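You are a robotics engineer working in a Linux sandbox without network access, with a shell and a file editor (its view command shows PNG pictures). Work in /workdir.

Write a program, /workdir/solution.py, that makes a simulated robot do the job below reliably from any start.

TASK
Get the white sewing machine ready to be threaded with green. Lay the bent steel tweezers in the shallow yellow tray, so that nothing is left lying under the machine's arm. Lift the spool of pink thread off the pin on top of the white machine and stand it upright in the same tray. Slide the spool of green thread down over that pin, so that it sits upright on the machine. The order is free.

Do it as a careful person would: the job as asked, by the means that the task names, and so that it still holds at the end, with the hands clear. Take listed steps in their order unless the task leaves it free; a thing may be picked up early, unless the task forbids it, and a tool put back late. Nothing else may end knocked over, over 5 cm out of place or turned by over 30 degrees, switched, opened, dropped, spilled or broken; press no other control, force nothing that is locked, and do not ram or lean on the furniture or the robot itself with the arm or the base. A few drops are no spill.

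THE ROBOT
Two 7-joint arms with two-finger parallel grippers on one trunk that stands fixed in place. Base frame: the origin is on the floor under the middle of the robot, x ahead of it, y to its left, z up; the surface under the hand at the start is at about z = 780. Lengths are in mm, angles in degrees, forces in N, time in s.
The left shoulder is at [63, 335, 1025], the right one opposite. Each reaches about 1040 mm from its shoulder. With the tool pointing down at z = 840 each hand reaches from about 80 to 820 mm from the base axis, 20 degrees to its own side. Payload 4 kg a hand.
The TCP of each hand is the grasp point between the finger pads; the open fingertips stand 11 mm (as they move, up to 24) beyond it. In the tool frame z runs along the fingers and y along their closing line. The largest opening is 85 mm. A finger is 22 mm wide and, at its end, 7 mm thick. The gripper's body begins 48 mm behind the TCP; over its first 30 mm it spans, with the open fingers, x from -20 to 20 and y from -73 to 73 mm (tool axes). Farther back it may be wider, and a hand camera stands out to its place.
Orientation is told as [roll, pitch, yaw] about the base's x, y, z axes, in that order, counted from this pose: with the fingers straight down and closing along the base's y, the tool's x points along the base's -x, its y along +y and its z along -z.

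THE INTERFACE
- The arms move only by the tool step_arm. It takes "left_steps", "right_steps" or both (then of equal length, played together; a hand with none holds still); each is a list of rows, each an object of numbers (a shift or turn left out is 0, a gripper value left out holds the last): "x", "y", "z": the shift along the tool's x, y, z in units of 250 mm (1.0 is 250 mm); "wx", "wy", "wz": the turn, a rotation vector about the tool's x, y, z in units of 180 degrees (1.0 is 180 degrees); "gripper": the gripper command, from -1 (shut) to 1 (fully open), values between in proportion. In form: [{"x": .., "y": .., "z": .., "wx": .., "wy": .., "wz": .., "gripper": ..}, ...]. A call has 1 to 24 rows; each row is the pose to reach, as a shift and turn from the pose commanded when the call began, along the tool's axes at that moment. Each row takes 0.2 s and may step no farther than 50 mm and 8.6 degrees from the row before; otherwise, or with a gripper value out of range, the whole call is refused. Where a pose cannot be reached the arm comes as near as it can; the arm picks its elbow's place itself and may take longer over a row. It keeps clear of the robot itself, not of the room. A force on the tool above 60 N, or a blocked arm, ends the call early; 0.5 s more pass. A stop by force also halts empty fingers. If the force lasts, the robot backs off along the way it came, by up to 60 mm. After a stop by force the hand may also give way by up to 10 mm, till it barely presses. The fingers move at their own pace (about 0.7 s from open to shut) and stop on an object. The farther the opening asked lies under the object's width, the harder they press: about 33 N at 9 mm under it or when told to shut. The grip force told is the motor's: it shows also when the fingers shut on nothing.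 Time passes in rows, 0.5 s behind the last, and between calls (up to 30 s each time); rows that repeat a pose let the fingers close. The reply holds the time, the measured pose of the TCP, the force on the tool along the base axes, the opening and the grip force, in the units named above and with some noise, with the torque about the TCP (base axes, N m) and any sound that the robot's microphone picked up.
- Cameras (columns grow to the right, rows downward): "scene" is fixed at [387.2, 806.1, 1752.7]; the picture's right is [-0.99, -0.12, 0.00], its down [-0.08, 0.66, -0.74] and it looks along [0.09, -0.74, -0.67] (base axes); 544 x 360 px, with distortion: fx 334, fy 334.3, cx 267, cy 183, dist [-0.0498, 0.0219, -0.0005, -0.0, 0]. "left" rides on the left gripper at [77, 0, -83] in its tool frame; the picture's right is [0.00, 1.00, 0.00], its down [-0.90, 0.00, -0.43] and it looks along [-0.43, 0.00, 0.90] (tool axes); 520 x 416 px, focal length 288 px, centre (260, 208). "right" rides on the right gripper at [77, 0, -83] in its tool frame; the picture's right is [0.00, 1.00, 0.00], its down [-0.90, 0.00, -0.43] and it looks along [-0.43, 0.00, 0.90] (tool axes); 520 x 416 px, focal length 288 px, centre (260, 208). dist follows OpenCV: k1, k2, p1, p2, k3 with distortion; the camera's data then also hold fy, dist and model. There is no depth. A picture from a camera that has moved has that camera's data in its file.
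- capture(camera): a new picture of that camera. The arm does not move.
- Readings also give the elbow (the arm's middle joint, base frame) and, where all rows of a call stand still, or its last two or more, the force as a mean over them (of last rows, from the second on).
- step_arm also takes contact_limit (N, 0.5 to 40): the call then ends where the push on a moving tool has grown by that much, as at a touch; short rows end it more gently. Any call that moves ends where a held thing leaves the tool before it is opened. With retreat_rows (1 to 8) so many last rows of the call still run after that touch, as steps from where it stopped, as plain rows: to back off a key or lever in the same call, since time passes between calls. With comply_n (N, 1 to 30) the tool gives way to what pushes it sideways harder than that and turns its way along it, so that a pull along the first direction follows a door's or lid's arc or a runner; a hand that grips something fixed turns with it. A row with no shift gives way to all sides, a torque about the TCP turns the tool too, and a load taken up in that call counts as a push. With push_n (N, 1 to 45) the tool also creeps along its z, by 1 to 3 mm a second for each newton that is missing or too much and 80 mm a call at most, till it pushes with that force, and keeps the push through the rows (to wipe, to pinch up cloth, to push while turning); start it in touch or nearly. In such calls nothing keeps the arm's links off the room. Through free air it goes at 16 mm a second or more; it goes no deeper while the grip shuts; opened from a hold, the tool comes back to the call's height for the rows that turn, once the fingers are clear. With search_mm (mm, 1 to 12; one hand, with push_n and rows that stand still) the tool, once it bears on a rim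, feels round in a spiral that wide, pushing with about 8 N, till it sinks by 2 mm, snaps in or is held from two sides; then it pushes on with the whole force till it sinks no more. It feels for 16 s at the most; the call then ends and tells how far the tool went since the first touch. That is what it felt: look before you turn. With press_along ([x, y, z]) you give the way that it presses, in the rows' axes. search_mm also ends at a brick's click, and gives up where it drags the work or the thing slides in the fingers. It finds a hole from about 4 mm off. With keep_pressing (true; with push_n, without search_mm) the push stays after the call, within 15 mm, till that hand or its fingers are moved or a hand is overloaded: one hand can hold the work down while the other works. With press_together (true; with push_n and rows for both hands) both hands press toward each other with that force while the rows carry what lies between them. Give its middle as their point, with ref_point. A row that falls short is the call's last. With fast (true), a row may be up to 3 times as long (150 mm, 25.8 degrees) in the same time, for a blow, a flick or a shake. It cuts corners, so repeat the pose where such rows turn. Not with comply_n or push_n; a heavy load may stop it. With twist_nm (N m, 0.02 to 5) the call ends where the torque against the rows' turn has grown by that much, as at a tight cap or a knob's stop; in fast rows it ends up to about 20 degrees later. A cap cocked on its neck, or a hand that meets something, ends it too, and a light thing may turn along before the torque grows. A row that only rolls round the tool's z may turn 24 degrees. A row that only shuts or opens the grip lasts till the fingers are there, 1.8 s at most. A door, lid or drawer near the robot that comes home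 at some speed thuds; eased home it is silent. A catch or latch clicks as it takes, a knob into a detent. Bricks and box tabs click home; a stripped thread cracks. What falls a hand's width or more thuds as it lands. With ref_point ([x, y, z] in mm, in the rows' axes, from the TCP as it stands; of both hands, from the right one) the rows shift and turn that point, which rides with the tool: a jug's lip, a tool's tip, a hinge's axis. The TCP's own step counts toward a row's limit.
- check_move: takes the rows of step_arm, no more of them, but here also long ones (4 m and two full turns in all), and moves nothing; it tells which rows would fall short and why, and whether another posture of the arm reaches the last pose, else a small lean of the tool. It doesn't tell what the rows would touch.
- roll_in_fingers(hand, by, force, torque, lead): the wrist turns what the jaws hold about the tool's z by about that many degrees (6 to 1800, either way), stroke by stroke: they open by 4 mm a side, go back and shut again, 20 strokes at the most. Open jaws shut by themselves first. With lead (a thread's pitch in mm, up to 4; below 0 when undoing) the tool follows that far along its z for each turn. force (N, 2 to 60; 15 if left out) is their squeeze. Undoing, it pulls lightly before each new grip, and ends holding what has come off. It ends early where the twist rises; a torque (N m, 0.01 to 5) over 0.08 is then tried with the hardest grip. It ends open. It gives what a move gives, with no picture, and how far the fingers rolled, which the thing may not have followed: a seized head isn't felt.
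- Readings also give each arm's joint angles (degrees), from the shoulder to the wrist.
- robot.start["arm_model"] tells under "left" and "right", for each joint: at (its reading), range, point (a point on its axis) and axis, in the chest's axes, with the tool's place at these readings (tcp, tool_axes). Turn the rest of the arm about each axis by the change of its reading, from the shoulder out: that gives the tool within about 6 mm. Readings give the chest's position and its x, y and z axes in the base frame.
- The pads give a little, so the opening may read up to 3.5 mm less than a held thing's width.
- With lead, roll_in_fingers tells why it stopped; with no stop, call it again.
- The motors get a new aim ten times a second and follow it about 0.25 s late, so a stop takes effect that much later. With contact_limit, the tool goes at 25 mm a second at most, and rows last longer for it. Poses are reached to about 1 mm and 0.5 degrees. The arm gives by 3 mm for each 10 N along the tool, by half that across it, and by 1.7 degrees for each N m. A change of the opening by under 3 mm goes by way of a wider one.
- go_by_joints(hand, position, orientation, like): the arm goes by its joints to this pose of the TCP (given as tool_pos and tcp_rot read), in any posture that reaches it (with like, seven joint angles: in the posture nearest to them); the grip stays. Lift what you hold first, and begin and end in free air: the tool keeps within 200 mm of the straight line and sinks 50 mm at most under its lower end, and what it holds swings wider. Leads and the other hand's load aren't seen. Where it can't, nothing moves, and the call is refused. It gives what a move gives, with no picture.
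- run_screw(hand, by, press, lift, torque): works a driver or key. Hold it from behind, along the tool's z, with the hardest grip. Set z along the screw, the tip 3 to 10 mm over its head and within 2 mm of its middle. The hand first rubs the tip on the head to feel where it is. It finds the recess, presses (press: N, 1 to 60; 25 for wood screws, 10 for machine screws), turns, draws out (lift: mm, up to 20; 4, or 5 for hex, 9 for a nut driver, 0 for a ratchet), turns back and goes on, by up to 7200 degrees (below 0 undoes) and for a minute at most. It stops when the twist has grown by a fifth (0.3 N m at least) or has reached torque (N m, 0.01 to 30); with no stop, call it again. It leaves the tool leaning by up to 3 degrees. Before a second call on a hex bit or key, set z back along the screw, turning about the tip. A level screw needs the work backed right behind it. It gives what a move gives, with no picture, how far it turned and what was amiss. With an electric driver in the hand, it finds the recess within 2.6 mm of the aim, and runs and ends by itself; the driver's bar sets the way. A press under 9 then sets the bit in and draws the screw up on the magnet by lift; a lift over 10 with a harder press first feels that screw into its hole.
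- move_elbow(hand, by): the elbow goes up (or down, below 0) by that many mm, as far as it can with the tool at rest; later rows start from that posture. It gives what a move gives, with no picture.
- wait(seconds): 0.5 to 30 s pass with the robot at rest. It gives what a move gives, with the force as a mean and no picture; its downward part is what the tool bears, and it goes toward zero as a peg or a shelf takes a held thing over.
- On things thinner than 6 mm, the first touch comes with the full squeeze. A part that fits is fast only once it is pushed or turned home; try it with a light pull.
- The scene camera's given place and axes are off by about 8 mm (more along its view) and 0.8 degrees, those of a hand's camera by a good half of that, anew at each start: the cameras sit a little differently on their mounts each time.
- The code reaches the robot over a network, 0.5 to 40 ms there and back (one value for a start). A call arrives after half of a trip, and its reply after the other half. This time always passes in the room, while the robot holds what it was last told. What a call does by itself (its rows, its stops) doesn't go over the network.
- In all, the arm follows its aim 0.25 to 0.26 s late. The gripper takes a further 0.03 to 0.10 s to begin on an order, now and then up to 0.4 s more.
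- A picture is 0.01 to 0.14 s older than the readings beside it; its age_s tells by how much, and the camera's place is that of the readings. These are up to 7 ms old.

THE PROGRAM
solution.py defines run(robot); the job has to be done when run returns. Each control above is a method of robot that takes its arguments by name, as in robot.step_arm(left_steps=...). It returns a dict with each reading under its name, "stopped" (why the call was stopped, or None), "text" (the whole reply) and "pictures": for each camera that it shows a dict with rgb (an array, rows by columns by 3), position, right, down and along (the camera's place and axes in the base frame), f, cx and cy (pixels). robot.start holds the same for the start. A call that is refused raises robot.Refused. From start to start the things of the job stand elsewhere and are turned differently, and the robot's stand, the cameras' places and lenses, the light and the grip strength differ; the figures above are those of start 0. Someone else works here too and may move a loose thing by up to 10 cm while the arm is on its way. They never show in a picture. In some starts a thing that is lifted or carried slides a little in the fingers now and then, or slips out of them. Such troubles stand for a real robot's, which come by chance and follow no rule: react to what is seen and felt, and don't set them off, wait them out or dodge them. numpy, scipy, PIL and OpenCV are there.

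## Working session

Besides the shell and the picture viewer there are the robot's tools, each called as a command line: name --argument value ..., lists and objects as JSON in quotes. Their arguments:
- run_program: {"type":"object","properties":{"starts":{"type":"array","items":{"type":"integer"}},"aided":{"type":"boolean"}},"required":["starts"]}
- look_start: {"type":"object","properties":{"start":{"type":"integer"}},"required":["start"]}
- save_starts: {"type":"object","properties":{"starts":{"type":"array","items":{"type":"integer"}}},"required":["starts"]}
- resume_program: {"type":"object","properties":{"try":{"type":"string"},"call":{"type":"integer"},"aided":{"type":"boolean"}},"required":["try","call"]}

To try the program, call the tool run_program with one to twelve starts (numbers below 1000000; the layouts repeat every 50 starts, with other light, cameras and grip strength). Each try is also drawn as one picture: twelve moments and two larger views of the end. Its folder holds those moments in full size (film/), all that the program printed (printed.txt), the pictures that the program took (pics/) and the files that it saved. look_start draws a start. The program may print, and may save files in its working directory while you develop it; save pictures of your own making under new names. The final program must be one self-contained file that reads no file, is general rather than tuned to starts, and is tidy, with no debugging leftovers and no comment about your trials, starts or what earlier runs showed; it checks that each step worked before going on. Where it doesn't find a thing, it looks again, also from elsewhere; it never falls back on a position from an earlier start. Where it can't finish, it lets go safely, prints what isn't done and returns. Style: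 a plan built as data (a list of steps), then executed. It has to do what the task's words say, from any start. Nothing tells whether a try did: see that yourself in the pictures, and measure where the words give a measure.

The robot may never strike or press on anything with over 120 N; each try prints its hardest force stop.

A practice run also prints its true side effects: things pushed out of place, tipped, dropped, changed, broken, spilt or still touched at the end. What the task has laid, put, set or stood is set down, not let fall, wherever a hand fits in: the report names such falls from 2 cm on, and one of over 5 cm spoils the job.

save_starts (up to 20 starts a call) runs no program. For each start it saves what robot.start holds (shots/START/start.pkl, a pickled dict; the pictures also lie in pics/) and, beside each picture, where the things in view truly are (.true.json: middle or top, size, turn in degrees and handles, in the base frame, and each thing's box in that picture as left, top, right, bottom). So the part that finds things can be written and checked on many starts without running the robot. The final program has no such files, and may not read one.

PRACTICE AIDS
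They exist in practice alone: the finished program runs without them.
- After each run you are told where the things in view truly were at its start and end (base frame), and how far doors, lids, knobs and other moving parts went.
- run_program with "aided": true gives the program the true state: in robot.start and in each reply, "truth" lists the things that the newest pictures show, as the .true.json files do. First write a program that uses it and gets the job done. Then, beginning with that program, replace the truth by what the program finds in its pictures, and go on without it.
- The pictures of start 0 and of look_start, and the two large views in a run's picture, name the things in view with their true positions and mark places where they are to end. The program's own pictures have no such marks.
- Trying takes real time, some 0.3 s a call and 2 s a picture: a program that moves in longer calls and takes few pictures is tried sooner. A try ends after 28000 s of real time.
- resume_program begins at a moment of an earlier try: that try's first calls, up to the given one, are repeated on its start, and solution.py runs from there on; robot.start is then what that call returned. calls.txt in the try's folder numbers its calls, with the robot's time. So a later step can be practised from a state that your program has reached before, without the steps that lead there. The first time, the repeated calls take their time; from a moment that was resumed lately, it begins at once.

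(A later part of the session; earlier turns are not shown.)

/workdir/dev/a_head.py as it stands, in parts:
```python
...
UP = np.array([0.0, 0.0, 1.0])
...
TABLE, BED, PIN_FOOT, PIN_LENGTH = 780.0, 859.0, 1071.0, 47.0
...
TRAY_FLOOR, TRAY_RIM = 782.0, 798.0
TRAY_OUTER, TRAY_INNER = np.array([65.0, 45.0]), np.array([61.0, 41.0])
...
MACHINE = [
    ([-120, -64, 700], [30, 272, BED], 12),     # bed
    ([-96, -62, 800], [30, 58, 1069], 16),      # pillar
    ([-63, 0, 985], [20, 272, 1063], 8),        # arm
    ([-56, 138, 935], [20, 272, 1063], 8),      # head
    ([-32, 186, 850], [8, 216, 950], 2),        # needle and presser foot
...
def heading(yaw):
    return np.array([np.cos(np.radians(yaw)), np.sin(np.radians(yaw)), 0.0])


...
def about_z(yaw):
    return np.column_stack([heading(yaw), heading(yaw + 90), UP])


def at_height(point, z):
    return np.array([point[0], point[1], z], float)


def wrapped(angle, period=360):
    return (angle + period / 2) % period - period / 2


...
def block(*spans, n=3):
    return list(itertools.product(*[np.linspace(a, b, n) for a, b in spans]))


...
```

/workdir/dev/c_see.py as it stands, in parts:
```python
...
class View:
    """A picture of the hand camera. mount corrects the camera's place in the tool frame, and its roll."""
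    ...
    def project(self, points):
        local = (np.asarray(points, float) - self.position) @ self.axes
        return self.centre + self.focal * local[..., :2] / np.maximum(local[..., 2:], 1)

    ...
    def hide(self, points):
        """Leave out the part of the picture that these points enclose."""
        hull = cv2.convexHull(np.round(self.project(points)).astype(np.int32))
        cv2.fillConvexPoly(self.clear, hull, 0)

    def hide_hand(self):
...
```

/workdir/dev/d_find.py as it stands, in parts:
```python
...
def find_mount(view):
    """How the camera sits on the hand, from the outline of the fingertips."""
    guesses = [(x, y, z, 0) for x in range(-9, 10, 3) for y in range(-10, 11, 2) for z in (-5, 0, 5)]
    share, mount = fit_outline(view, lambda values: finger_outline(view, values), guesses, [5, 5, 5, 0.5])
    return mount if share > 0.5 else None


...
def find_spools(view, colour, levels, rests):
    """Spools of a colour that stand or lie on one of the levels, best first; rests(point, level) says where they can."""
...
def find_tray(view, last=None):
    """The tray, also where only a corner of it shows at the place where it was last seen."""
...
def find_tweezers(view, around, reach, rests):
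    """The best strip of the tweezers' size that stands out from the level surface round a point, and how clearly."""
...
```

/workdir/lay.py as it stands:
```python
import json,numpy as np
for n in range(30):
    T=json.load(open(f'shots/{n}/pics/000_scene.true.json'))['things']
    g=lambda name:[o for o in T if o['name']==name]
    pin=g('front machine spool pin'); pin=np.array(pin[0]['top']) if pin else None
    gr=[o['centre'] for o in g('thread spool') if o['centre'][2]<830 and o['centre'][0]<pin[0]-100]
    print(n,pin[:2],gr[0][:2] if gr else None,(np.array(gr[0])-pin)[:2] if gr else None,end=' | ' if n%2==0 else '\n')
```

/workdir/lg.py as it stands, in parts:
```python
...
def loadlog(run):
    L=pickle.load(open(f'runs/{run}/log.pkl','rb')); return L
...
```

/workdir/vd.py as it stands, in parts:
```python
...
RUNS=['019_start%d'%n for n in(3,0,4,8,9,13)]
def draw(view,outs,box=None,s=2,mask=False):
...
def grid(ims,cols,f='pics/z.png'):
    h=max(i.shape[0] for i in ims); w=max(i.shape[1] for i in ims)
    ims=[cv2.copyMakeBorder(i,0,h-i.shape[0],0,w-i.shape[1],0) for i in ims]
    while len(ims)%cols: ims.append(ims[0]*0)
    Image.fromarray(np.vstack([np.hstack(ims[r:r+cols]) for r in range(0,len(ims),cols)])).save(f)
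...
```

```bash
cd /workdir && cat dev/c_see.py dev/d_find.py
```

```text
# ---------------------------------------------------------------- pictures

class View:
    """A picture of the hand camera. mount corrects the camera's place in the tool frame, and its roll."""
    GLARE = 0.45    # pixels by which what is bright spills over an edge

    def __init__(self, picture, gap, mount):
        self.rgb = picture["rgb"].astype(np.float32)
        self.white = cv2.GaussianBlur(self.rgb.min(axis=2), (0, 0), 0.6)
        red, green, blue = cv2.GaussianBlur(self.rgb, (0, 0), 0.8).transpose(2, 0, 1)
        self.plain = 200 - np.clip(np.maximum(5 * (green - np.maximum(red, blue)) + 30, 1.5 * (red - green) - 10), 0, 200)
        self.focal, self.centre = picture["f"], np.array([picture["cx"], picture["cy"]]) - 0.5
        self.gap = gap
        self.given_axes = np.column_stack([picture["right"], picture["down"], picture["along"]])
        tilt = heading(CAMERA_TILT)
        self.tool_rot = self.given_axes @ np.array([[0, 1, 0], [-tilt[0], 0, -tilt[1]], [-tilt[1], 0, tilt[0]]])
        self.tool_pos = np.array(picture["position"]) - self.tool_rot @ CAMERA_IN_TOOL
        self.set_mount(mount)
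        self.clear = np.ones(self.white.shape, np.float32)

    def set_mount(self, mount):
        self.position = self.from_tool(CAMERA_IN_TOOL + mount[:3])
        self.axes = self.given_axes @ about_z(mount[3])

    def from_tool(self, points):
        return self.tool_pos + np.asarray(points, float) @ self.tool_rot.T

    def project(self, points):
        local = (np.asarray(points, float) - self.position) @ self.axes
        return self.centre + self.focal * local[..., :2] / np.maximum(local[..., 2:], 1)

    def on_plane(self, pixels, z):
        """Where the rays through the pixels meet a level plane; far away for those that miss it."""
        flat = (np.asarray(pixels, float) - self.centre) / self.focal
        rays = np.concatenate([flat, np.ones_like(flat[..., :1])], -1) @ self.axes.T
        length = (z - self.position[2]) / rays[..., 2:]
        return self.position + rays * np.where(length > 0, length, 1e5)

    def sample(self, image, pixels):
        return cv2.remap(image, pixels.astype(np.float32), None, cv2.INTER_LINEAR, borderValue=0)

    def hide(self, points):
        """Leave out the part of the picture that these points enclose."""
        hull = cv2.convexHull(np.round(self.project(points)).astype(np.int32))
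        cv2.fillConvexPoly(self.clear, hull, 0)

    def hide_hand(self):
        half, tip = self.gap / 2, fingertip_reach(self.gap)
        for side in (1, -1):
            pad = block((-11, 11), (half - 0.5, half + 7.5), (tip + 0.5, tip - 38), n=2)
            pad += block((-8, 8), (half, half + 16), (tip - 4, tip - 38), n=2)
            links = block((-14, 14), (half + 6, half + 40), (tip - 38, tip - 50), n=2)
            links += block((-20, 20), (half + 4, half + 20), (tip - 38, tip - 50), n=2) + block((-20, 20), (5, 80), (-72, -80), n=2)
            for part in (pad, links):
                self.hide(self.from_tool(np.array(part) * [1, side, 1]))
        self.hide(self.from_tool(block((-32, 32), (-40, 40), (-66, -80), n=2)))

    def trace(self, points, tangents, darker, tinted=False):
        """Points on edges as pixels, each with the edge's normal toward its darker side."""
        pixels = self.project(points)
        along = unit(self.project(points + 0.1 * tangents) - pixels + 1e-9)
        normals = along[:, ::-1] * [1, -1]
        toward = np.sum((self.project(points + 0.1 * darker) - pixels) * normals, axis=1, keepdims=True)
        return pixels, normals * np.where(toward < 0, -1, 1), tinted

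    def edges(self, pixels, normals, tinted, reach):
        """How far along each normal the nearest fall in brightness lies, whether there is one, and whether it is in view."""
        offsets = np.arange(-reach - 1, reach + 1.1, 0.5)
        places = pixels[:, None] + offsets[:, None] * normals[:, None]
        profile = np.where(np.reshape(tinted, (-1, 1)), self.sample(self.plain, places), self.sample(self.white, places))
        fall = (profile[:, :-2] - profile[:, 2:]) / (profile.mean(axis=1, keepdims=True) + 40)
        best = 1 + np.argmax((fall * np.exp(-0.5 * (offsets[1:-1] / reach) ** 2))[:, 1:-1], axis=1)
        before, peak, after = (fall[np.arange(len(fall)), best + k] for k in (-1, 0, 1))
        between = np.clip((after - before) / np.maximum(2 * (2 * peak - before - after), 1e-6), -1, 1)
        seen = self.sample(self.clear, places[:, len(offsets) // 2 + np.array([-2, 2])]).min(axis=1) > 0.99
        return offsets[best + 1] + between / 2 - self.GLARE, seen & (peak > 0.04), seen


def support(view, outline, values, reach):
    """The share of an outline's visible points that lie on an edge, and how many are visible."""
    offset, found, seen = view.edges(*outline(values), reach)
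    return float(np.sum(found * np.exp(-2 * (offset / reach) ** 2)) / max(seen.sum(), 1)), float(seen.mean())


def fit_outline(view, outline, guesses, spread, reach=4, least_seen=0.5):
    """Move the most promising guesses, within spread, till the outline lies on edges; the best (support, values)."""
    def rated(values, reach):
        share, seen = support(view, outline, values, reach)
        return share * min(1, seen / least_seen), values

    def refined(guess):
        free = np.diag(spread)[:, np.array(spread) > 0]
        moved = np.zeros(free.shape[1])
        for span in (reach, reach, 3, 2, 2, 2):
            pixels, normals, tinted = outline(guess + free @ moved)
            offset, found, _ = view.edges(pixels, normals, tinted, span)
            slopes = np.column_stack([np.sum((outline(guess + free @ moved + step * 0.01)[0] - pixels) * normals, 1) * 100
                                      for step in free.T])
            weights = found / (1 + (2.5 * offset / span) ** 2)
            moved += np.linalg.solve((slopes.T * weights) @ slopes + np.eye(len(moved)),
                                     (slopes.T * weights) @ offset - moved)
        return rated(guess + free @ moved, 2)

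    ranked = sorted((rated(np.array(guess, float), reach) for guess in guesses), key=lambda item: -item[0])
    return max((refined(guess) for _, guess in ranked[:4]), key=lambda item: item[0], default=(0, None))


def segment(start, end, darker, count):
    """A straight edge as rows of point, tangent and direction to its darker side."""
    start, end = np.array(start, float), np.array(end, float)
    return np.hstack([np.linspace(start, end, count), np.tile(np.r_[unit(end - start), darker], (count, 1))])


def finger_outline(view, mount):
    half, tip = view.gap / 2, fingertip_reach(view.gap)
    edges = np.vstack([segment((-11, half, tip - 7), (-11, half, tip - 35), (1, 1, 0), 14),
                       segment((-5, half - 0.2, tip), (5, half - 0.2, tip), (0, 1, -1), 8),
                       segment((10, half + 1.5, tip - 1.5), (10, half + 5.5, tip - 1.5), (0, 0, -1), 8),
                       segment((11, half + 6.6, tip - 3), (11, half + 6.6, tip - 7), (0, -1, 0), 5),
                       segment((-11, half + 1, tip - 37.3), (-11, half + 5, tip - 37.3), (0, 0, 1), 6)])
    edges = np.vstack([edges, edges * ([1, -1, 1] * 3)])
    moved = copy.copy(view)
    moved.set_mount(mount)
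    return moved.trace(view.from_tool(edges[:, :3]), edges[:, 3:6] @ view.tool_rot.T, edges[:, 6:] @ view.tool_rot.T)


def spool_outline(view, middle, axis):
    """The hole and the rim of the end that faces the camera, and the border of the thread."""
    sight = view.position - middle
    axis = unit(axis) * (1 if sight @ axis >= 0 else -1)
    near = unit(sight - axis * (sight @ axis))
    side = np.cross(axis, near)

    def arc(height, radius, first, last, count, darker):
        angles = np.radians(np.linspace(first, last, count))[:, None]
        out = near * np.cos(angles) + side * np.sin(angles)
        return np.hstack([middle + axis * height + out * radius, np.cross(axis, out), out * darker[0] + axis * darker[1]])

    top, thread = SPOOL_HEIGHT / 2, SPOOL_RADIUS - 1
    grazing = np.degrees(np.arccos(min(1, thread / (sight @ near))))
    edges = [arc(top, 3.5, 0, 330, 12, (-1, 0)), arc(top, SPOOL_RADIUS, 110, 250, 8, (1, 0)),
             arc(top - 1.2, SPOOL_RADIUS, -60, 60, 14, (0, -1)), arc(2.7 - top, thread, -60, 60, 14, (0, 1))]
    for sign in (1, -1):
        out = near * heading(grazing)[0] + side * heading(grazing)[1] * sign
        edges.append(segment(middle + out * thread + axis * (5 - top), middle + out * thread + axis * 4, -out, 7))
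    tinted = np.repeat([False, False, False, True, False, False], [len(part) for part in edges])
    edges = np.vstack(edges)
    return view.trace(edges[:, :3], edges[:, 3:6], edges[:, 6:], tinted)


def tray_outline(view, x, y, yaw):
    """The tray's silhouette: the foot of the walls that face the camera, and the rim of the others."""
    middle, edges = np.array([x, y, 0]), []
    for k in range(4):
        out, along = heading(yaw + 90 * k), heading(yaw + 90 * k + 90)
        wall = middle + out * TRAY_OUTER[k % 2]
        wall += UP * TABLE if (view.position - wall) @ out > 0 else UP * TRAY_RIM - out * 0.8
        half = along * (TRAY_OUTER[1 - k % 2] - 4)
        edges.append(segment(wall - half, wall + half, -out, 20))
    edges = np.vstack(edges)
    return view.trace(edges[:, :3], edges[:, 3:6], edges[:, 6:])


# ---------------------------------------------------------------- finding things

Spool = namedtuple("Spool", "middle axis")
Tray = namedtuple("Tray", "middle yaw")
Tweezers = namedtuple("Tweezers", "middle yaw")


def colour_mask(view, colour, paleness=0.7):
    red, green, blue = cv2.GaussianBlur(view.rgb, (0, 0), 0.8).transpose(2, 0, 1)
    if colour == "pink":
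        mask = (red > 1.6 * green + 8) & (blue > 0.75 * green) & (blue < red)
    elif colour == "green":
        mask = (green > 1.04 * red + 1) & (green > 1.15 * blue + 1) & (2 * green > 1.17 * (red + blue)) & (red < 130)
    else:
        mask = (blue < paleness * green) & (red > 0.92 * green) & (red < 1.45 * green) & (green > 30)
    return (mask & (view.clear > 0)).astype(np.uint8)


def blobs(mask, least):
    """The pixels of each patch of a mask."""
    count, labels, stats, _ = cv2.connectedComponentsWithStats(mask)
    return [np.argwhere(labels == k)[:, ::-1] for k in range(1, count) if stats[k, cv2.CC_STAT_AREA] >= least]


def find_mount(view):
    """How the camera sits on the hand, from the outline of the fingertips."""
    guesses = [(x, y, z, 0) for x in range(-9, 10, 3) for y in range(-10, 11, 2) for z in (-5, 0, 5)]
    share, mount = fit_outline(view, lambda values: finger_outline(view, values), guesses, [5, 5, 5, 0.5])
    return mount if share > 0.5 else None


def thread_share(view, mask, spool):
    """How much of the thread that faces the camera has the colour."""
    sight = view.position - spool.middle
    axis = spool.axis * np.sign(sight @ spool.axis)
    near = unit(sight - axis * (sight @ axis))
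    points = [spool.middle + 13 * (near * np.cos(a) + np.cross(axis, near) * np.sin(a)) + axis * height
              for a in (-0.6, 0, 0.6) for height in (-11, -6, -1, 4)]
    return float(view.sample(mask.astype(np.float32), view.project(points)[None]).mean())


def find_spools(view, colour, levels, rests):
    """Spools of a colour that stand or lie on one of the levels, best first; rests(point, level) says where they can."""
    mask, found = colour_mask(view, colour), []
    for pixels, level in itertools.product(blobs(mask, 8), levels):
        places = [view.on_plane(pixels.mean(axis=0), level + height) for height in (14, 0, 7, 21)]
        pixel = np.linalg.norm(places[0] - view.position) / view.focal
        if not rests(places[0], level) or not 50 < len(pixels) * pixel ** 2 < 2600:
            continue
        standing = [np.r_[place[:2], level + SPOOL_HEIGHT / 2, UP] for place in places]
        lying = [np.r_[places[0] + heading(yaw) * shift, heading(yaw)] for yaw in range(0, 180, 15) for shift in (-4, 0, 4)]
        fits = [fit_outline(view, lambda v: spool_outline(view, v[:3], v[3:]), guesses, spread, reach=4 + 2 // pixel)
                for guesses, spread in ((standing, [10, 10, 0.3, 0, 0, 0]), (lying, [10, 10, 0.5, 0.3, 0.3, 0]))]
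        share, values = max(fits, key=lambda fit: fit[0])
        spool = Spool(values[:3], unit(values[3:]))
        if share > 0.5 and thread_share(view, mask, spool) > 0.5:
            found.append((share, spool))
    return [spool for _, spool in sorted(found, key=lambda item: -item[0])]


def find_held_spool(view, expected):
    """The spool between the fingers, in the tool frame."""
    tilts = [Rot.from_euler("y", angle, degrees=True).apply(expected.axis) for angle in range(-30, 31, 6)]
    guesses = [np.r_[expected.middle + [x, 0, z], axis] for x in (-8, -4, 0, 3) for z in (-4, 0, 4, 8) for axis in tilts]
    share, values = fit_outline(view, lambda v: spool_outline(view, view.from_tool(v[:3]), view.tool_rot @ v[3:]),
                                guesses, [6, 1, 6, 0.2, 0.01, 0.2], reach=8)
    return Spool(values[:3], unit(values[3:])) if share > 0.55 else None


def find_tray(view, last=None):
    """The tray, also where only a corner of it shows at the place where it was last seen."""
    def outline(values):
        return tray_outline(view, *values)

    def yellow_share(values):
        floor = at_height(values, TRAY_FLOOR) + np.array(block((-58, 58), (-38, 38), (0, 0), n=7)) @ about_z(values[2]).T
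        pixels = view.project(floor)[None]
        return view.sample(yellow, pixels).sum() / max(view.sample(view.clear, pixels).sum(), 1)

    def has_walls(values):
        middle, shade = at_height(values, TRAY_FLOOR), []
        for k in range(4):
            out, along = heading(values[2] + 90 * k), heading(values[2] + 90 * k + 90)
            foot = middle + out * TRAY_INNER[k % 2] + along * np.linspace(-30, 30, 9)[:, None]
            wall, floor = view.project(foot + UP * 9)[None], view.project(foot - out * 15)[None]
            seen = view.sample(view.clear, wall) * view.sample(view.clear, floor) > 0.99
            if unit(view.position - foot[4]) @ out < -0.25 and seen.sum() > 2:
                shade.append(np.median((view.sample(view.rgb, wall)[..., 1] / (view.sample(view.rgb, floor)[..., 1] + 1))[seen]))
        return min(shade, default=1) < 0.8

    yellow, fits = colour_mask(view, "yellow", 0.82).astype(np.float32), []
    if last:
        guesses = [(last.middle[0] + x, last.middle[1] + y, last.yaw) for x in (0, -5, 5) for y in (0, -5, 5)]
        fits.append(fit_outline(view, outline, guesses, [6, 6, 3], reach=5, least_seen=0.25))
    for paleness in (0.6, 0.7, 0.78):
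        for pixels in blobs(cv2.morphologyEx(colour_mask(view, "yellow", paleness), cv2.MORPH_CLOSE, np.ones((5, 5))), 150):
            middle, size, yaw = cv2.minAreaRect(view.on_plane(pixels, TABLE + 9)[:, :2].astype(np.float32))
            if 50 < min(size) < 125 and 90 < max(size) < 170:
                guesses = [(middle[0] + x, middle[1] + y, yaw + turn + 90 * k) for k in (0, 1) for turn in (0, -6, 6)
                           for x in (0, -7, 7) for y in (0, -7, 7)]
                fits.append(fit_outline(view, outline, guesses, [10, 10, 8], least_seen=0.6))
    fits = [fit for fit in fits if fit[0] > 0.6 and yellow_share(fit[1]) > 0.5 and has_walls(fit[1])]
    values = max(fits, key=lambda fit: fit[0], default=(0, None))[1]
    return None if values is None else Tray(at_height(values, TRAY_FLOOR), values[2])


def find_tweezers(view, around, reach, rests):
    """The best strip of the tweezers' size that stands out from the level surface round a point, and how clearly."""
    steps = np.arange(-reach, reach + 1.0)
    points = around + np.stack(np.meshgrid(steps, steps, [3.0]), -1)[:, :, 0]
    pixels = view.project(points)
    flat = view.sample(view.rgb, pixels)
    ground = cv2.medianBlur(flat.astype(np.uint8), 25).astype(np.float32)
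    contrast = np.abs(flat - ground).max(axis=2) / (ground.mean(axis=2) + 30)
    possible = rests(points, around[2]).astype(np.float32)
    seen = possible * (view.sample(view.clear, pixels) > 0.99) * (ground.max(axis=2) > 45)
    marks = seen * contrast ** 2 / (contrast ** 2 + 0.1 ** 2)
    half, best = int(TWEEZERS_LENGTH / 2), (0, None)
    for yaw in np.arange(0, 180, 2.0):
        turn = cv2.getRotationMatrix2D((reach, reach), yaw, 1)
        mark, see, can = (cv2.warpAffine(image, turn, image.shape) for image in (marks, seen, possible))
        band, known = (cv2.blur(image, (1, 9)) for image in (mark, see))
        ridge = np.minimum(band - np.maximum(np.roll(band, 10, 0), np.roll(band, -10, 0)), 0.45)
        quarter = cv2.blur(ridge, (half // 2 + 1, 3))
        quarters = [np.roll(quarter, shift * half // 4, 1) for shift in (-3, -1, 1, 3)]
        beyond = np.maximum(cv2.blur(ridge, (13, 3)), 0)
        score = np.mean(quarters, 0) + 0.5 * np.minimum(quarters[1], quarters[2]) + 0.25 * np.min(quarters, 0)
        score -= 0.25 * (np.roll(beyond, half + 7, 1) + np.roll(beyond, -half - 7, 1))
        score *= (cv2.blur(known, (2 * half + 1, 1)) > 0.6) & (cv2.blur(can, (2 * half + 1, 1)) > 0.93)
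        row, column = np.unravel_index(score.argmax(), score.shape)
        if score[row, column] > best[0]:
            middle = around + about_z(yaw) @ [column - reach, row - reach, 0]
            best = float(score[row, column]), Tweezers(middle, yaw)
    return best
```

```bash
cd /workdir && cat dev/e6.py; echo -------; cat vd.py; echo -------; cat tv1.py; echo ------; cat lg.py; echo -----; cat tl.py; echo ------; cat dev/r1.py
```

```text
import pickle
def truth(r,name):
    return [o for o in r['truth'] if o['name']==name]
def run(robot):
    np.set_printoptions(precision=1,suppress=True,linewidth=170)
    s=robot.start; LOG=[]; W={}
    def upd(r):
        for o in r['truth']:
            n=o['name']
            if n=='bent tweezers': W['tw']=o
            if n=='empty parts tray': W['tray']={'top':list((o.get('top') or o['centre'])[:2])+[782.]}
            if n=='front machine spool pin': W['pin']=o
    upd(s); pin=np.array(W['pin']['top'])
    def spools(r): return [o for o in truth(r,'thread spool') if o['centre'][0]<pin[0]+100 and o['centre'][1]<pin[1]+560]
    green=np.array([o['centre'] for o in spools(s) if o['centre'][2]<900][0])
    boxes=placed_boxes(FIXTURES)+placed_boxes(MACHINE+SURROUNDINGS,pin)
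    L=Arm(robot,'left',lambda:boxes[:2]); R=Arm(robot,'right',lambda:boxes)
    def look(tag):
        R.rest()
        r=robot.capture(camera='right'); old=dict(W); upd(r)
        if np.abs(np.subtract(old['tray']['top'],W['tray']['top'])).max()>1.5: print(tag,'TRAY',old['tray'],W['tray'])
        LOG.append(dict(tag=tag,pic=r['pictures']['right'],truth=r['truth'],pose=R.measured(),cmd=(R.pos,R.rot),gap=R.gap,q=R.reading('joint angles'),clock=R.reply['clock']))
        pickle.dump(LOG,open('log.pkl','wb'))
        return r
    def go(o):
        r=R.travel(o)
        if r is None: print('no travel',LOG[-1]['tag'],R.reply['stopped']); raise Failure()
        return r
    def line(*a,**k):
        if not R.line(*a,**k) and 'contact_limit' not in k: print(LOG[-1]['tag'],R.reply['stopped'])
    def lookat(t,yaw,tag,dist=280):
        go([(abs(wrapped(y-yaw))*.15+abs(d-58)*.5,[viewpoint(t-heading(y)*25,y,d,dist)]) for y in range(-180,180,15) for d in(50,58,70,82)]); return look(tag)
    try:
        L.travel([(0,[(np.array([300,620,1250.]),aim(-10,60))])])
        go([(0,[(np.array([385,-150,1300.]),aim(0,22))])]); look('v0')
        go([(abs(y-70)*.3,[viewpoint(at_height(pin,TABLE)+[-320,90,0],y,66,520)]) for y in range(20,100,10)]); look('table')
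        go([(abs(y-15),[viewpoint(pin+[-40,90,-90],y,50,340)]) for y in range(-10,40,5)]); look('v1')
        R.grip(56)
        T=at_height(pin,BED)+[-63,71,0]+72*heading(62)
        rot=aim(0,25); corner=np.array([-11,0,fingertip_reach(56)])
        p=T-rot@corner
        go([(100+b,[(p+[b,0,45 if b<-70 else 25],rot),(p+[0,0,16],rot),(p,rot)]) for b in(-100,-80,-60)]); look('pretw')
        if np.linalg.norm(np.array(W['tw']['centre'])-pin-[-34,130,-206])>5: print('tweezers moved',W['tw'],pin)
        line(p+[0,0,14]); line(p+[0,0,-3],stride=3,contact_limit=2); line(R.pos+[0,0,3]); R.grip(0)
        line(R.pos+[0,0,12],stride=8); line(R.pos+[-170,0,30]); look('twout')
        tray=np.array(W['tray']['top']); lookat(tray,60,'pretray',300); d=np.array(W['tray']['top'])-tray; tray=tray+d; opts=[]
        if np.abs(d).max()>3: print('tray moved early',d)
        for yaw in(58,122):
            rot=aim(yaw,30); p=at_height(tray,TRAY_FLOOR)+6*heading(yaw)-rot@[-11,0,24.4]
            opts.append((-min(100,abs((green-tray)@heading(yaw+90))),[(p+[0,0,70],rot),(p+[0,0,30],rot),(p,rot)]))
        o=go(opts); look('abovetray'); d=np.array(W['tray']['top'])-tray
        if np.abs(d).max()>3: print('tray moved',d)
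        tray=tray+d; p=o[1][2][0]+d; ty=yaw_of(o[1][0][1][:,2])
        line(p+[0,0,60]);line(p+[0,0,30]); look('overtray')
        line(p,stride=3,contact_limit=1.5); R.grip(18); line(R.pos+[0,0,60]); R.grip(85); lookat(tray,90,'twdone')
        yaw=yaw_of(pin-[63,-335,0]); g=np.array([0,0,6.]); opts=[]
        for dip in(30,26,23):
            rot=aim(yaw,dip); p=pin+[0,0,29]-rot@g
            opts.append((30-dip,[(p-rot[:,2]*80+[0,0,20],rot),(p,rot),(p+[0,0,58],rot)],dip))
        o=go(opts); dip=o[2]; p,rot=o[1][1]; look('prepink'); R.grip(46)
        line(p,stride=12); look('atpink'); R.grip(0); look('pinkheld')
        line(p+[0,0,58],stride=6); line(R.pos-heading(yaw)*70); look('pinbare'); line(R.pos-heading(yaw)*80)
        spot=at_height(tray,TRAY_FLOOR)+[-13 if ty<90 else 13,33,0]; opts=[]
        for y in range(20,130,10):
            r2=aim(y,dip); q=spot+[0,0,29]-r2@g
            opts.append((-min(110,abs((green-spot)@heading(y+90))),[(q+[0,0,70],r2),(q,r2)],y))
        lookat(tray,60,'pretray2',300); o=go(opts); q=o[1][1][0]
        line(q+[0,0,60]); line(q+[0,0,25]); look('overtray2'); line(q-[0,0,4],stride=3,contact_limit=2)
        R.grip(36); line(R.pos+[0,0,70],stride=12); R.grip(85); lookat(tray,70,'pinkdone'); lookat(green,60,'seegreen',250)
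        opts=[]
        for y in range(-180,180,10):
            r2=aim(y,dip); q=at_height(green,TABLE+29)-r2@g
            if clearance(boxes[1:]+placed_boxes([([-45,-65,700],[45,65,830],0)],tray),q+hand_points(50)@r2.T).min()>8: opts.append((0,[(q+[0,0,70]-heading(y)*30,r2),(q,r2)]))
        o=go(opts); r=look('pregreen'); R.grip(50)
        g2=min([np.array(x['centre']) for x in spools(r) if np.linalg.norm(np.array(x['centre'])[:2]-spot[:2])>20 and x['centre'][2]<900],key=lambda c:np.linalg.norm(c-green))
        if np.abs(g2-green).max()>3: print('green moved',g2-green)
        line(o[1][1][0]+(g2-green),stride=12); look('atgreen'); R.grip(0); line(R.pos+[0,0,90]); look('greenheld')
        go([(0,[(p+[0,0,58]-heading(yaw)*70,rot),(p+[0,0,58],rot),(p,rot)])]); look('prepin')
        line(p+[0,0,53]); look('overpin')
        line(p-[0,0,3],stride=3,contact_limit=3)
        if R.pos[2]>p[2]+5:
            print('search from',R.pos[2]-p[2]); R.step([{}]*2,push_n=6,search_mm=6,press_along=(R.rot.T@-UP).tolist()); R.pos,R.rot=R.measured()
        look('down')
        if R.pos[2]<p[2]+5: R.grip(46); line(R.pos-rot[:,2]*80+[0,0,20]); look('end')
        else: print('not seated')
    except Failure: pass
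-------
"""dev helpers for vision"""
import pickle,glob,numpy as np,cv2
from PIL import Image
from lg import loadlog
exec(''.join(open(f).read() for f in ['dev/a_head.py','dev/b_arm.py','dev/c_see.py']+glob.glob('dev/d_find.py')))
np.set_printoptions(precision=2,suppress=True,linewidth=170)
RUNS=['019_start%d'%n for n in(3,0,4,8,9,13)]
def draw(view,outs,box=None,s=2,mask=False):
    im=view.rgb.astype(np.uint8)
    if mask: im=(im*(.55+.45*view.clear[...,None])+(1-view.clear[...,None])*[0,0,90]).astype(np.uint8)
    x,y,w,h=box or (0,0,520,416)
    im=cv2.copyMakeBorder(im,300,300,300,300,0)[y+300:y+h+300,x+300:x+w+300]
    im=cv2.resize(im,None,fx=s,fy=s,interpolation=cv2.INTER_CUBIC)
    for o in outs:
        for p in (o[0] if isinstance(o,tuple) else o): cv2.circle(im,(int((p[0]-x+.5)*s),int((p[1]-y+.5)*s)),1,(0,255,255),-1)
    return im
def grid(ims,cols,f='pics/z.png'):
    h=max(i.shape[0] for i in ims); w=max(i.shape[1] for i in ims)
    ims=[cv2.copyMakeBorder(i,0,h-i.shape[0],0,w-i.shape[1],0) for i in ims]
    while len(ims)%cols: ims.append(ims[0]*0)
    Image.fromarray(np.vstack([np.hstack(ims[r:r+cols]) for r in range(0,len(ims),cols)])).save(f)
def calib(view):
    g=[(a,b,c,0) for a in range(-9,10,3) for b in np.arange(-8,9,2) for c in(-5,0,5)]
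    return fit_outline(view,lambda m:finger_outline(view,m),g,[5,5,5,.5])
-------
from vd import *
import time,sys
runs=sys.argv[1:] or RUNS+['012_start3']
for r in runs:
    L=loadlog(r); e=[e for e in L if e['tag']=='twdone'][0]; m=find_mount(View(e['pic'],e['gap'],np.zeros(4)))
    pin=np.array([o['top'] for o in L[0]['truth'] if o['name']=='front machine spool pin'][0]); out=[]
    for e in L:
        v=View(e['pic'],e['gap'],m); v.hide_hand(); s=e['tag']+':'
        T=[o for o in e['truth'] if o['name']=='thread spool' and o['centre'][0]<pin[0]+100]
        if 20<e['gap']<30:
            o=min(T,key=lambda o:np.linalg.norm(o['centre']-v.tool_pos)); ex=Spool(np.array([-6.,0,9]),aim(0,30).T@UP)
            h=find_held_spool(v,ex)
            if h is None: s+=' held MISS'
            else:
                a=v.tool_rot@h.axis; s+=' held %s tilt %.1f/%d'%(np.round(v.from_tool(h.middle)-o['centre'],1),np.degrees(np.arccos(min(1,a[2]))),o['tilt'])
                v.hide(v.from_tool(h.middle+np.array(block((-24,24),(-15,15),(-22,22),n=2))))
        else:
          for c in('pink','green'):
            for sp in find_spools(v,c,[TABLE,PIN_FOOT],lambda p,l:p[0]<pin[0]+80 and p[1]<pin[1]+560 and p[0]>0):
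                o=min(T,key=lambda o:np.linalg.norm(o['centre']-sp.middle),default={'centre':[0,0,0]}); s+=' %s%s%s'%(c[0],np.round(sp.middle-o['centre'],1)[:2],'' if sp.axis[2]>.9 else 'LY')
        t=[o for o in e['truth'] if o['name']=='empty parts tray' and 'top' in o]
        if t:
            t=t[0]
            for last in(None,Tray(np.array(t['top'])+[3,2,0],t['yaw']+1)):
                f=find_tray(v,last)
                if f: s+=' %s%s'%('T' if last is None else 't',np.round(np.r_[(f.middle-t['top'])[:2],wrapped(f.yaw-t['yaw'],180)],1)); break
        out.append(s)
    print(r,' | '.join(out).replace('[ ','[').replace('  ',' '))
------
import pickle,sys,numpy as np,cv2
from PIL import Image
def loadlog(run):
    L=pickle.load(open(f'runs/{run}/log.pkl','rb')); return L
def sheet(ents,out='pics/m.png',cols=4,scale=.75):
    ims=[]
    for e in ents:
        im=cv2.resize(np.array(e['pic']['rgb']),None,fx=scale,fy=scale,interpolation=cv2.INTER_AREA if scale<1 else cv2.INTER_CUBIC).copy()
        cv2.putText(im,e['tag'],(3,14),0,.5,(255,0,255),1); ims.append(im)
    while len(ims)%cols: ims.append(ims[0]*0)
    Image.fromarray(np.vstack([np.hstack(ims[r:r+cols]) for r in range(0,len(ims),cols)])).save(out)
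if __name__=='__main__':
    L=loadlog(sys.argv[1]); tags=sys.argv[4:]
    sheet([e for e in L if not tags or e['tag'] in tags],cols=int(sys.argv[2]),scale=float(sys.argv[3]))
-----
from lg import *
np.set_printoptions(precision=1,suppress=True)
def show(run,tags=None):
  for e in loadlog(run):
    if tags and e['tag'] not in tags: continue
    p,R=e['pose']; out=[]
    for o in e['truth']:
        if o['name'] in('bent tweezers','thread spool'):
            c=np.array(o['centre']); l=R.T@(c-p)
            if np.linalg.norm(l)<90: out.append((o['name'][:8],c.tolist(),np.round(l,1).tolist(),{k:v for k,v in o.items() if k not in('name','centre','size','box','handles')}))
    print(e['tag'],p,round(e['gap'],1),out)
if __name__=='__main__': show(sys.argv[1],sys.argv[2:])
------
import pickle
def run(robot):
    np.set_printoptions(precision=1,suppress=True,linewidth=170)
    LOG=[]
    print(list(robot.start))
    r0=robot.wait(seconds=.5)
    st=dict(pickle.load(open('/workdir/shots/3/start.pkl','rb'))) if 0 else None
    class A(Arm):
        def __init__(s,robot):
            s.robot,s.side=robot,'right'; s.reply=r0; s.pos,s.rot=s.measured()
    R=A(robot)
    def look(tag):
        r=robot.capture(camera='right')
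        LOG.append(dict(tag=tag,pic=r['pictures']['right'],truth=r['truth'],pose=R.measured(),gap=R.gap))
        print(tag,R.measured()[0],R.gap,R.reading('ft_force'),R.reply['stopped'],[(o['name'][:8],o.get('centre') or o.get('top'),o.get('yaw')) for o in r['truth'] if o['name'] in('bent tweezers','empty parts tray','thread spool') and (o.get('centre') or o.get('top'))[1]>100])
        pickle.dump(LOG,open('log.pkl','wb'))
    R.line(R.pos-[0,0,29],stride=3,contact_limit=2); look('down')
    R.grip(36); look('open')
    R.line(R.pos+[0,0,12],stride=12); look('up12')
    R.line(R.pos+[0,0,24],stride=12); look('up36')
    R.line(R.pos+[0,0,34],stride=12); look('up70')
    R.grip(85); look('wide')
```

```bash
cd /workdir && cat mock.py tm.py; ls runs; ls shots; cat shots/0/pics/000_scene.true.json | head -80
```

```text
"""kinematics-only stand-in for the robot, for planner tests"""
import pickle,json,numpy as np,warnings
from scipy.spatial.transform import Rotation as Rot
R0=np.diag([-1.,1,-1])
class Mock:
    class Refused(Exception): pass
    def __init__(s,n,Kin):
        s.start=pickle.load(open(f'shots/{n}/start.pkl','rb'))
        s.start['truth']=json.load(open(f'shots/{n}/pics/000_scene.true.json'))['things']
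        s.K={a:Kin(s.start,a) for a in('left','right')}; s.q={a:s.K[a].at.copy() for a in s.K}
        s.gap={a:85. for a in s.K}; s.f={a:0. for a in s.K}; s.t=0; s.bad=[]; s.trav=0
    def rep(s):
        r=dict(stopped=None,clock=s.t,text='')
        for a in s.K:
            p,R,_,_=s.K[a].forward(s.q[a])
            with warnings.catch_warnings():
                warnings.simplefilter('ignore'); e=Rot.from_matrix(R[0]@R0).as_euler('xyz',degrees=True)
            r.update({a+'_tool_pos':p[0].tolist(),a+'_tcp_rot':e.tolist(),a+'_joint angles':s.q[a].tolist(),a+'_finger_gap':s.gap[a],a+'_gripper_force':s.f[a],a+'_ft_force':[0,0,0]})
        return r
    def wait(s,seconds): return s.rep()
    def capture(s,camera): return dict(truth=s.start['truth'],pictures={camera:None})
    def go_by_joints(s,hand,position,orientation,like):
        R=Rot.from_euler('xyz',orientation,degrees=True).as_matrix()@R0
        q,ok=s.K[hand].solve(np.array(position),R,np.array([like]),10); s.t+=1+np.abs(q[0]-s.q[hand]).max()/20; s.q[hand]=q[0]; return s.rep()
    def step_arm(s,left_steps=None,right_steps=None,**k):
        a='left' if left_steps else 'right'; p,R,_,_=s.K[a].forward(s.q[a]); p=p[0];R=R[0]
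        for r in left_steps or right_steps:
            if 'gripper' in r: s.gap[a]=(r['gripper']+1)*42.5; s.f[a]=40.*(r['gripper']==-1)
            P=p+R@[r.get(c,0)*250 for c in 'xyz']; Q=R@Rot.from_rotvec([r.get(c,0)*np.pi for c in('wx','wy','wz')]).as_matrix()
            q,ok=s.K[a].solve(P,Q,s.q[a][None],8); s.q[a]=q[0]; s.t+=.2
            if not ok[0]: s.bad.append(np.round(P))
        s.t+=.5
        return s.rep()
import sys,time,os
from mock import Mock
g={}; exec(open('solution.py').read().replace("pickle.dump(LOG,open('log.pkl','wb'))","pass"),g)
for n in map(int,sys.argv[1:]):
    m=Mock(n,g['Kinematics']); t=time.time(); g['run'](m); print(n,'sim',round(m.t),'cpu',round(time.time()-t,1),m.bad[:2])
003_start6
004_start1
005_start1
006_start1
007_start1
008_start1
009_start0
009_start13
009_start3
009_start4
009_start8
009_start9
010_start3
011_start3
012_start3
013_start3
014_start3
015_start3
016_start3
017_start3
018_start3
019_start0
019_start13
019_start3
019_start4
019_start8
019_start9
020_start3
0
1
10
11
12
13
14
15
16
17
18
19
2
20
21
22
23
24
25
26
27
28
29
3
4
5
6
7
8
9
{"time_s": 0.0, "things": [{"name": "bent tweezers", "centre": [818.0, 25.0, 865.0], "size": [128.0, 4.0, 9.0], "yaw": 62.0, "tilt": 2, "foot_top_z": [859.0, 870.0]}, {"name": "empty parts tray", "top": [520.0, 280.0, 782.0], "size": [122.0, 82.0], "yaw": -90.0}, {"name": "thread spool", "centre": [852.0, -105.0, 1093.0], "size": [28.0, 28.0, 43.0], "yaw": 96.0, "tilt": 0, "foot_top_z": [1071.0, 1114.0], "box": [157, 134, 168, 148]}, {"name": "thread spool", "centre": [352.0, 61.0, 801.0], "size": [28.0, 28.0, 43.0], "yaw": 13.0, "tilt": 0, "foot_top_z": [780.0, 823.0], "box": [293, 238, 302, 252]}, {"name": "front machine spool pin", "top": [852.0, -105.0, 1071.0], "size": [30.0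, 30.0], "yaw": -90.0}]}
```

View /workdir/start0/pics/000_scene.png

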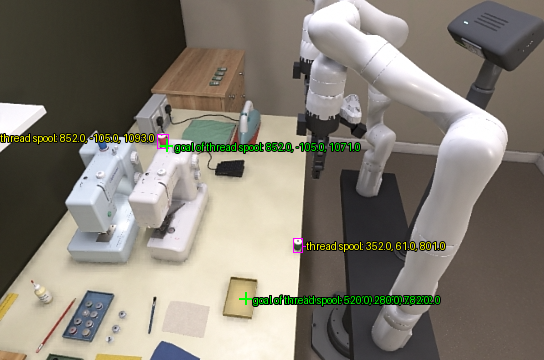

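```bash
cd /workdir && python3 lg.py 019_start3 4 0.75 v0 table v1 pretw twout pretray abovetray overtray twdone prepink pinkheld pinbare overtray2 pinkdone pregreen prepin && python3 lay.py | head -40
```

```text
0 [ 852. -105.] [352.0, 61.0] [-500.  166.] | 1 [ 802. -155.] [386.0, 22.0] [-416.  177.]
2 [ 852. -155.] [379.0, 119.0] [-473.  274.] | 3 [ 752. -205.] [457.0, -79.0] [-295.  126.]
4 [ 752. -105.] [416.0, 146.0] [-336.  251.] | 5 [ 802. -155.] [541.0, -174.0] [-261.  -19.]
6 [ 702. -255.] [274.0, -88.0] [-428.  167.] | 7 [ 702. -155.] [285.0, 185.0] [-417.  340.]
8 [ 752. -205.] [380.0, -213.0] [-372.   -8.] | 9 [ 702. -155.] [203.0, 87.0] [-499.  242.]
10 [ 752. -305.] [317.0, -152.0] [-435.  153.] | 11 [ 902. -155.] [588.0, -179.0] [-314.  -24.]
12 [ 852. -155.] [520.0, -137.0] [-332.   18.] | 13 [1002. -155.] [655.0, -27.0] [-347.  128.]
14 [ 852. -205.] [581.0, -1.0] [-271.  204.] | 15 [ 852. -205.] [488.0, -109.0] [-364.   96.]
16 [ 802. -255.] [489.0, -282.0] [-313.  -27.] | 17 [ 852. -205.] [393.0, 193.0] [-459.  398.]
18 [ 852. -205.] [404.0, 151.0] [-448.  356.] | 19 [ 802. -155.] [397.0, -105.0] [-405.   50.]
20 [ 852. -205.] [423.0, -218.0] [-429.  -13.] | 21 [ 752. -205.] [326.0, -211.0] [-426.   -6.]
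22 [ 702. -255.] [236.0, 136.0] [-466.  391.] | 23 [ 802. -255.] [322.0, -43.0] [-480.  212.]
24 [ 852. -205.] [508.0, -114.0] [-344.   91.] | 25 [ 752. -205.] [371.0, -136.0] [-381.   69.]
26 [ 702. -355.] [220.0, -121.0] [-482.  234.] | 27 [ 752. -205.] [265.0, 141.0] [-487.  346.]
28 [ 852. -205.] [433.0, -218.0] [-419.  -13.] | 29 [ 702. -255.] [259.0, -213.0] [-443.   42.]
```

View /workdir/pics/m.png

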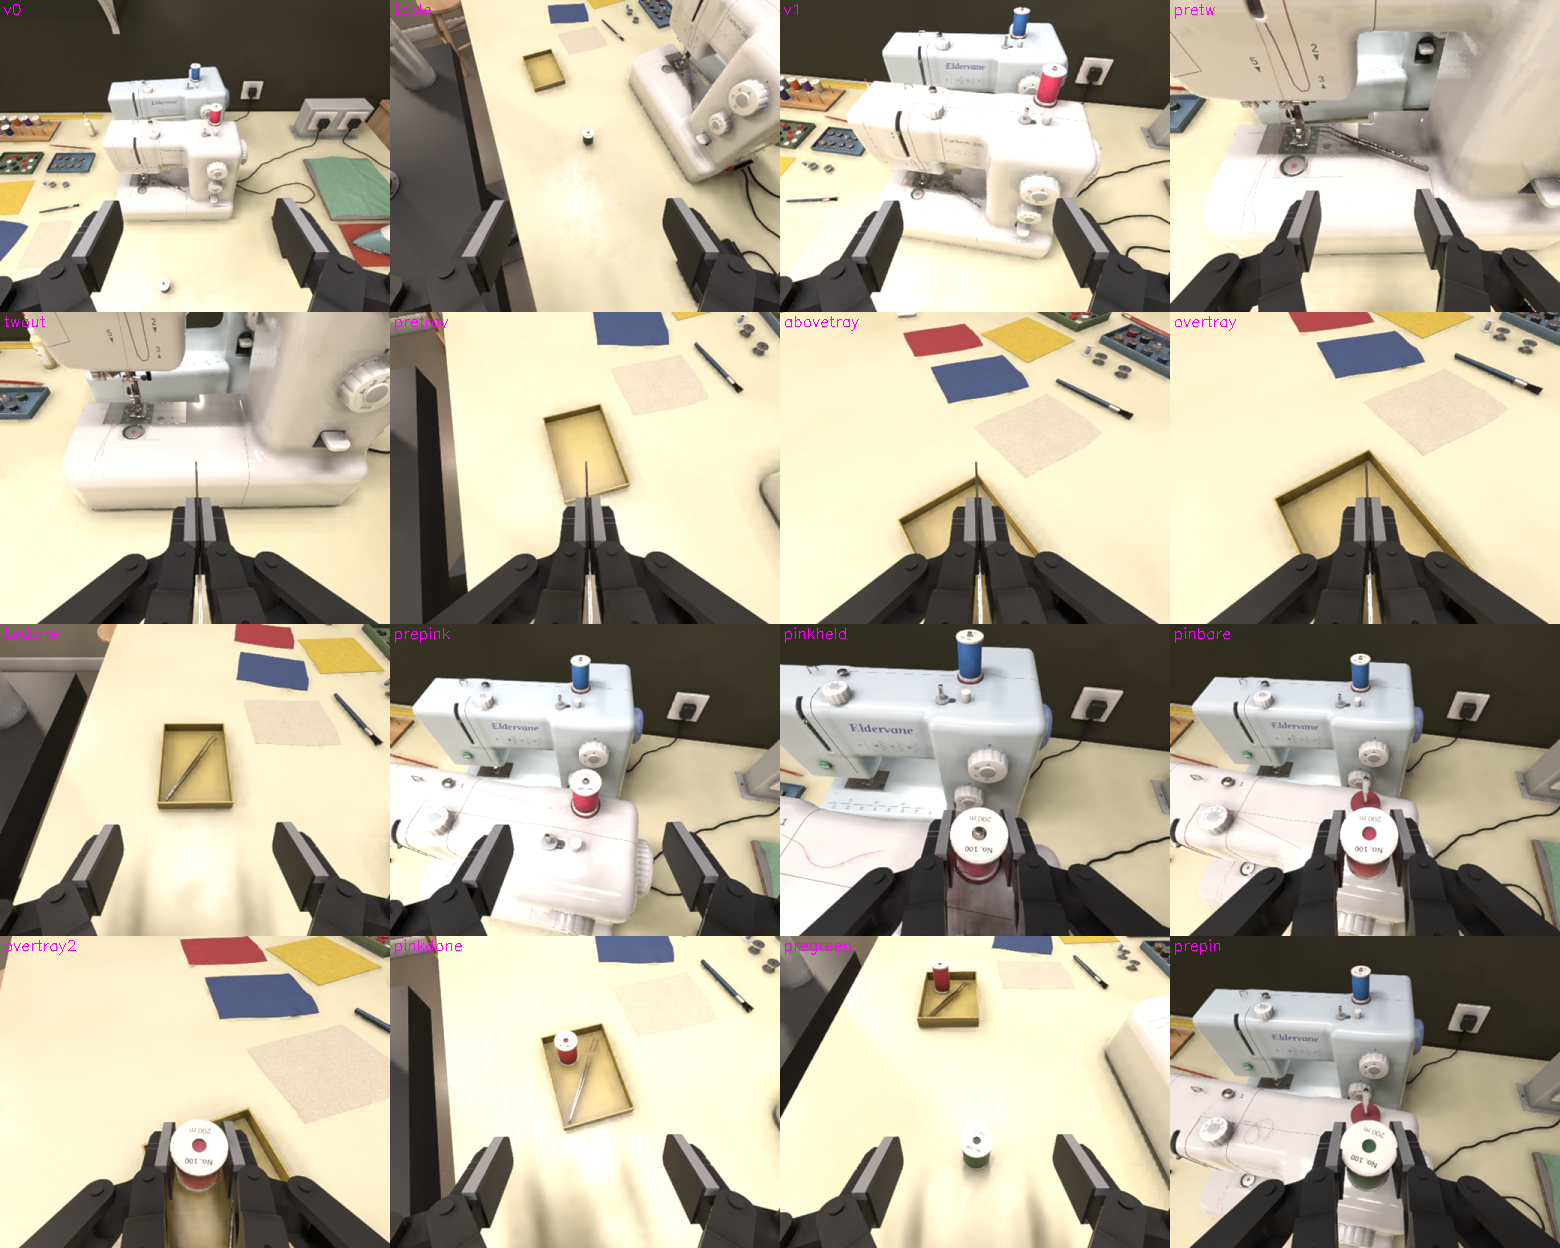

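```bash
cd /workdir && cat > tv2.py <<'E'
from vd import *
import time,sys
runs=sys.argv[1:] or RUNS+['012_start3']
ims=[]
for r in runs:
    L=loadlog(r); e=[e for e in L if e['tag']=='twdone'][0]; m=find_mount(View(e['pic'],e['gap'],np.zeros(4)))
    pin=np.array([o['top'] for o in L[0]['truth'] if o['name']=='front machine spool pin'][0]); out=[]
    for e in L:
        if e['tag'] not in('v1','pretw','twout','twdone','pinkdone','pretray','pretray2','table'): continue
        v=View(e['pic'],e['gap'],m); v.hide_hand()
        tw=[o for o in e['truth'] if o['name']=='bent tweezers']
        for low,high,rr in MACHINE[1:]:
            v.hide(at_height(pin,0)+np.array(block((low[0],high[0]),(low[1],high[1]),(max(low[2],BED),high[2]),n=2)))
        t=time.time()
        if e['tag'] in('v1','pretw','twout'):
            around=at_height(pin+[-45,150,0],BED); reach=130
            def rests(p,l): d=p-pin; return (d[...,0]>-118)&(d[...,0]<28)&(d[...,1]>58)&(d[...,1]<270)
        else:
            tr=find_tray(v)
            if tr is None: continue
            for c in('pink','green'):
                for s in find_spools(v,c,[TABLE],lambda p,l:True): v.hide(s.middle+np.array(block((-15,15),(-15,15),(-22,22),n=2)))
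            around=tr.middle; reach=90
            for k in range(4):
                o,a=heading(tr.yaw+90*k),heading(tr.yaw+90*k+90)
                v.hide([at_height(tr.middle,z)+o*w+a*s*TRAY_OUTER[1-k%2] for z in(TABLE,TRAY_RIM) for w in(TRAY_INNER[k%2]-1,TRAY_OUTER[k%2]+1) for s in(-1,1)])
            def rests(p,l): return np.ones(p.shape[:-1],bool)
        sc,f=find_tweezers(v,around,reach,rests)
        s='%s %.2f'%(e['tag'],sc)
        if tw and f:
            d=about_z(tw[0]['yaw']).T@(f.middle-tw[0]['centre']); s+=' %s %d'%(np.round(d[:2]),wrapped(f.yaw-tw[0]['yaw'],180))
        out.append(s)
        if e['tag'] in('v1','pretw','twdone','pinkdone'):
            c=v.project(around).astype(int)
            ims.append(draw(v,[v.project(f.middle+UP*3+heading(f.yaw)*np.linspace(-64,64,3)[:,None])] if f else [],box=(c[0]-130,c[1]-70,260,140),s=1.5,mask=True))
    print(r,' | '.join(out),'%.2fs'%(time.time()-t))
grid(ims,4)
E
python3 tv2.py
```

```text
019_start3 table 0.06 [ 65. 413.] 28 | v1 0.37 [-13.  -0.] 2 | pretw 0.33 [-15.  -2.] 2 | twout 0.21 [172.  87.] 11 | pretray 0.27 [88. -3.] -7 | twdone 0.64 [-5.  5.] 0 | pretray2 0.60 [-12.   3.] 0 | pinkdone 0.59 [-12.   3.] 2 0.83s
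019_start0 table 0.06 [ 65. 409.] 28 | v1 0.38 [-29.  53.] 28 | pretw 0.41 [-36.  53.] 28 | twout 0.34 [93. -6.] 89 | pretray 0.28 [116.  -6.] 0 | twdone 0.63 [-3.  0.] 0 | pretray2 0.65 [-6. -1.] 0 | pinkdone 0.60 [ 1. -0.] 0 2.34s
019_start4 table 0.05 [ 65. 406.] 28 | v1 0.67 [-28.  51.] 30 | pretw 0.51 [-27.  58.] 30 | twout 0.66 [95.  6.] 87 | pretray 0.19 [122.  -2.] 0 | twdone 0.63 [8. 1.] 0 | pretray2 0.64 [5. 2.] 0 | pinkdone 0.61 [8. 2.] 0 2.10s
019_start8 table 0.09 [ 64. 410.] 28 | v1 0.67 [-26.  53.] 28 | pretw 0.44 [-15.  65.] 24 | twout 0.59 [92. 45.] 88 | pretray 0.52 [107.  -1.] 0 | twdone 0.11 [29.  4.] 6 | pretray2 0.17 [87. 71.] 26 | pinkdone 0.13 [33. 16.] -66 1.00s
019_start9 table 0.08 [ 56. 407.] 26 | v1 0.30 [-12.  -0.] 0 | pretw 0.26 [-20.  -1.] 2 | twout 0.33 [94. -1.] 88 | pretray 0.27 [90. -5.] -5 | twdone 0.61 [-9.  2.] 0 | pretray2 0.60 [-10.   2.] -2 | pinkdone 0.57 [-11.   2.] -2 1.19s
019_start13 table 0.11 [ 48. 410.] 28 | v1 0.28 [-46. -31.] -54 | pretw 0.42 [-26.  60.] 28 | twout 0.25 [95. -3.] 88 | pretray 0.18 [115.  -1.] -11 | twdone 0.57 [-13.   3.] 1 | pretray2 0.57 [-14.   3.] 1 | pinkdone 0.54 [-14.   3.] -1 1.36s
012_start3 table 0.09 [ 54. 409.] 24 | v1 0.34 [-8. -0.] 2 | pretw 0.30 [-6. -1.] 0 | twout 0.20 [172.  83.] 12 | pretray 0.25 [89. -2.] -7 | twdone 0.65 [5. 5.] 0 | pretray2 0.57 [-11.   4.] 0 | pinkdone 0.67 [-7.  2.] 0 1.35s
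```

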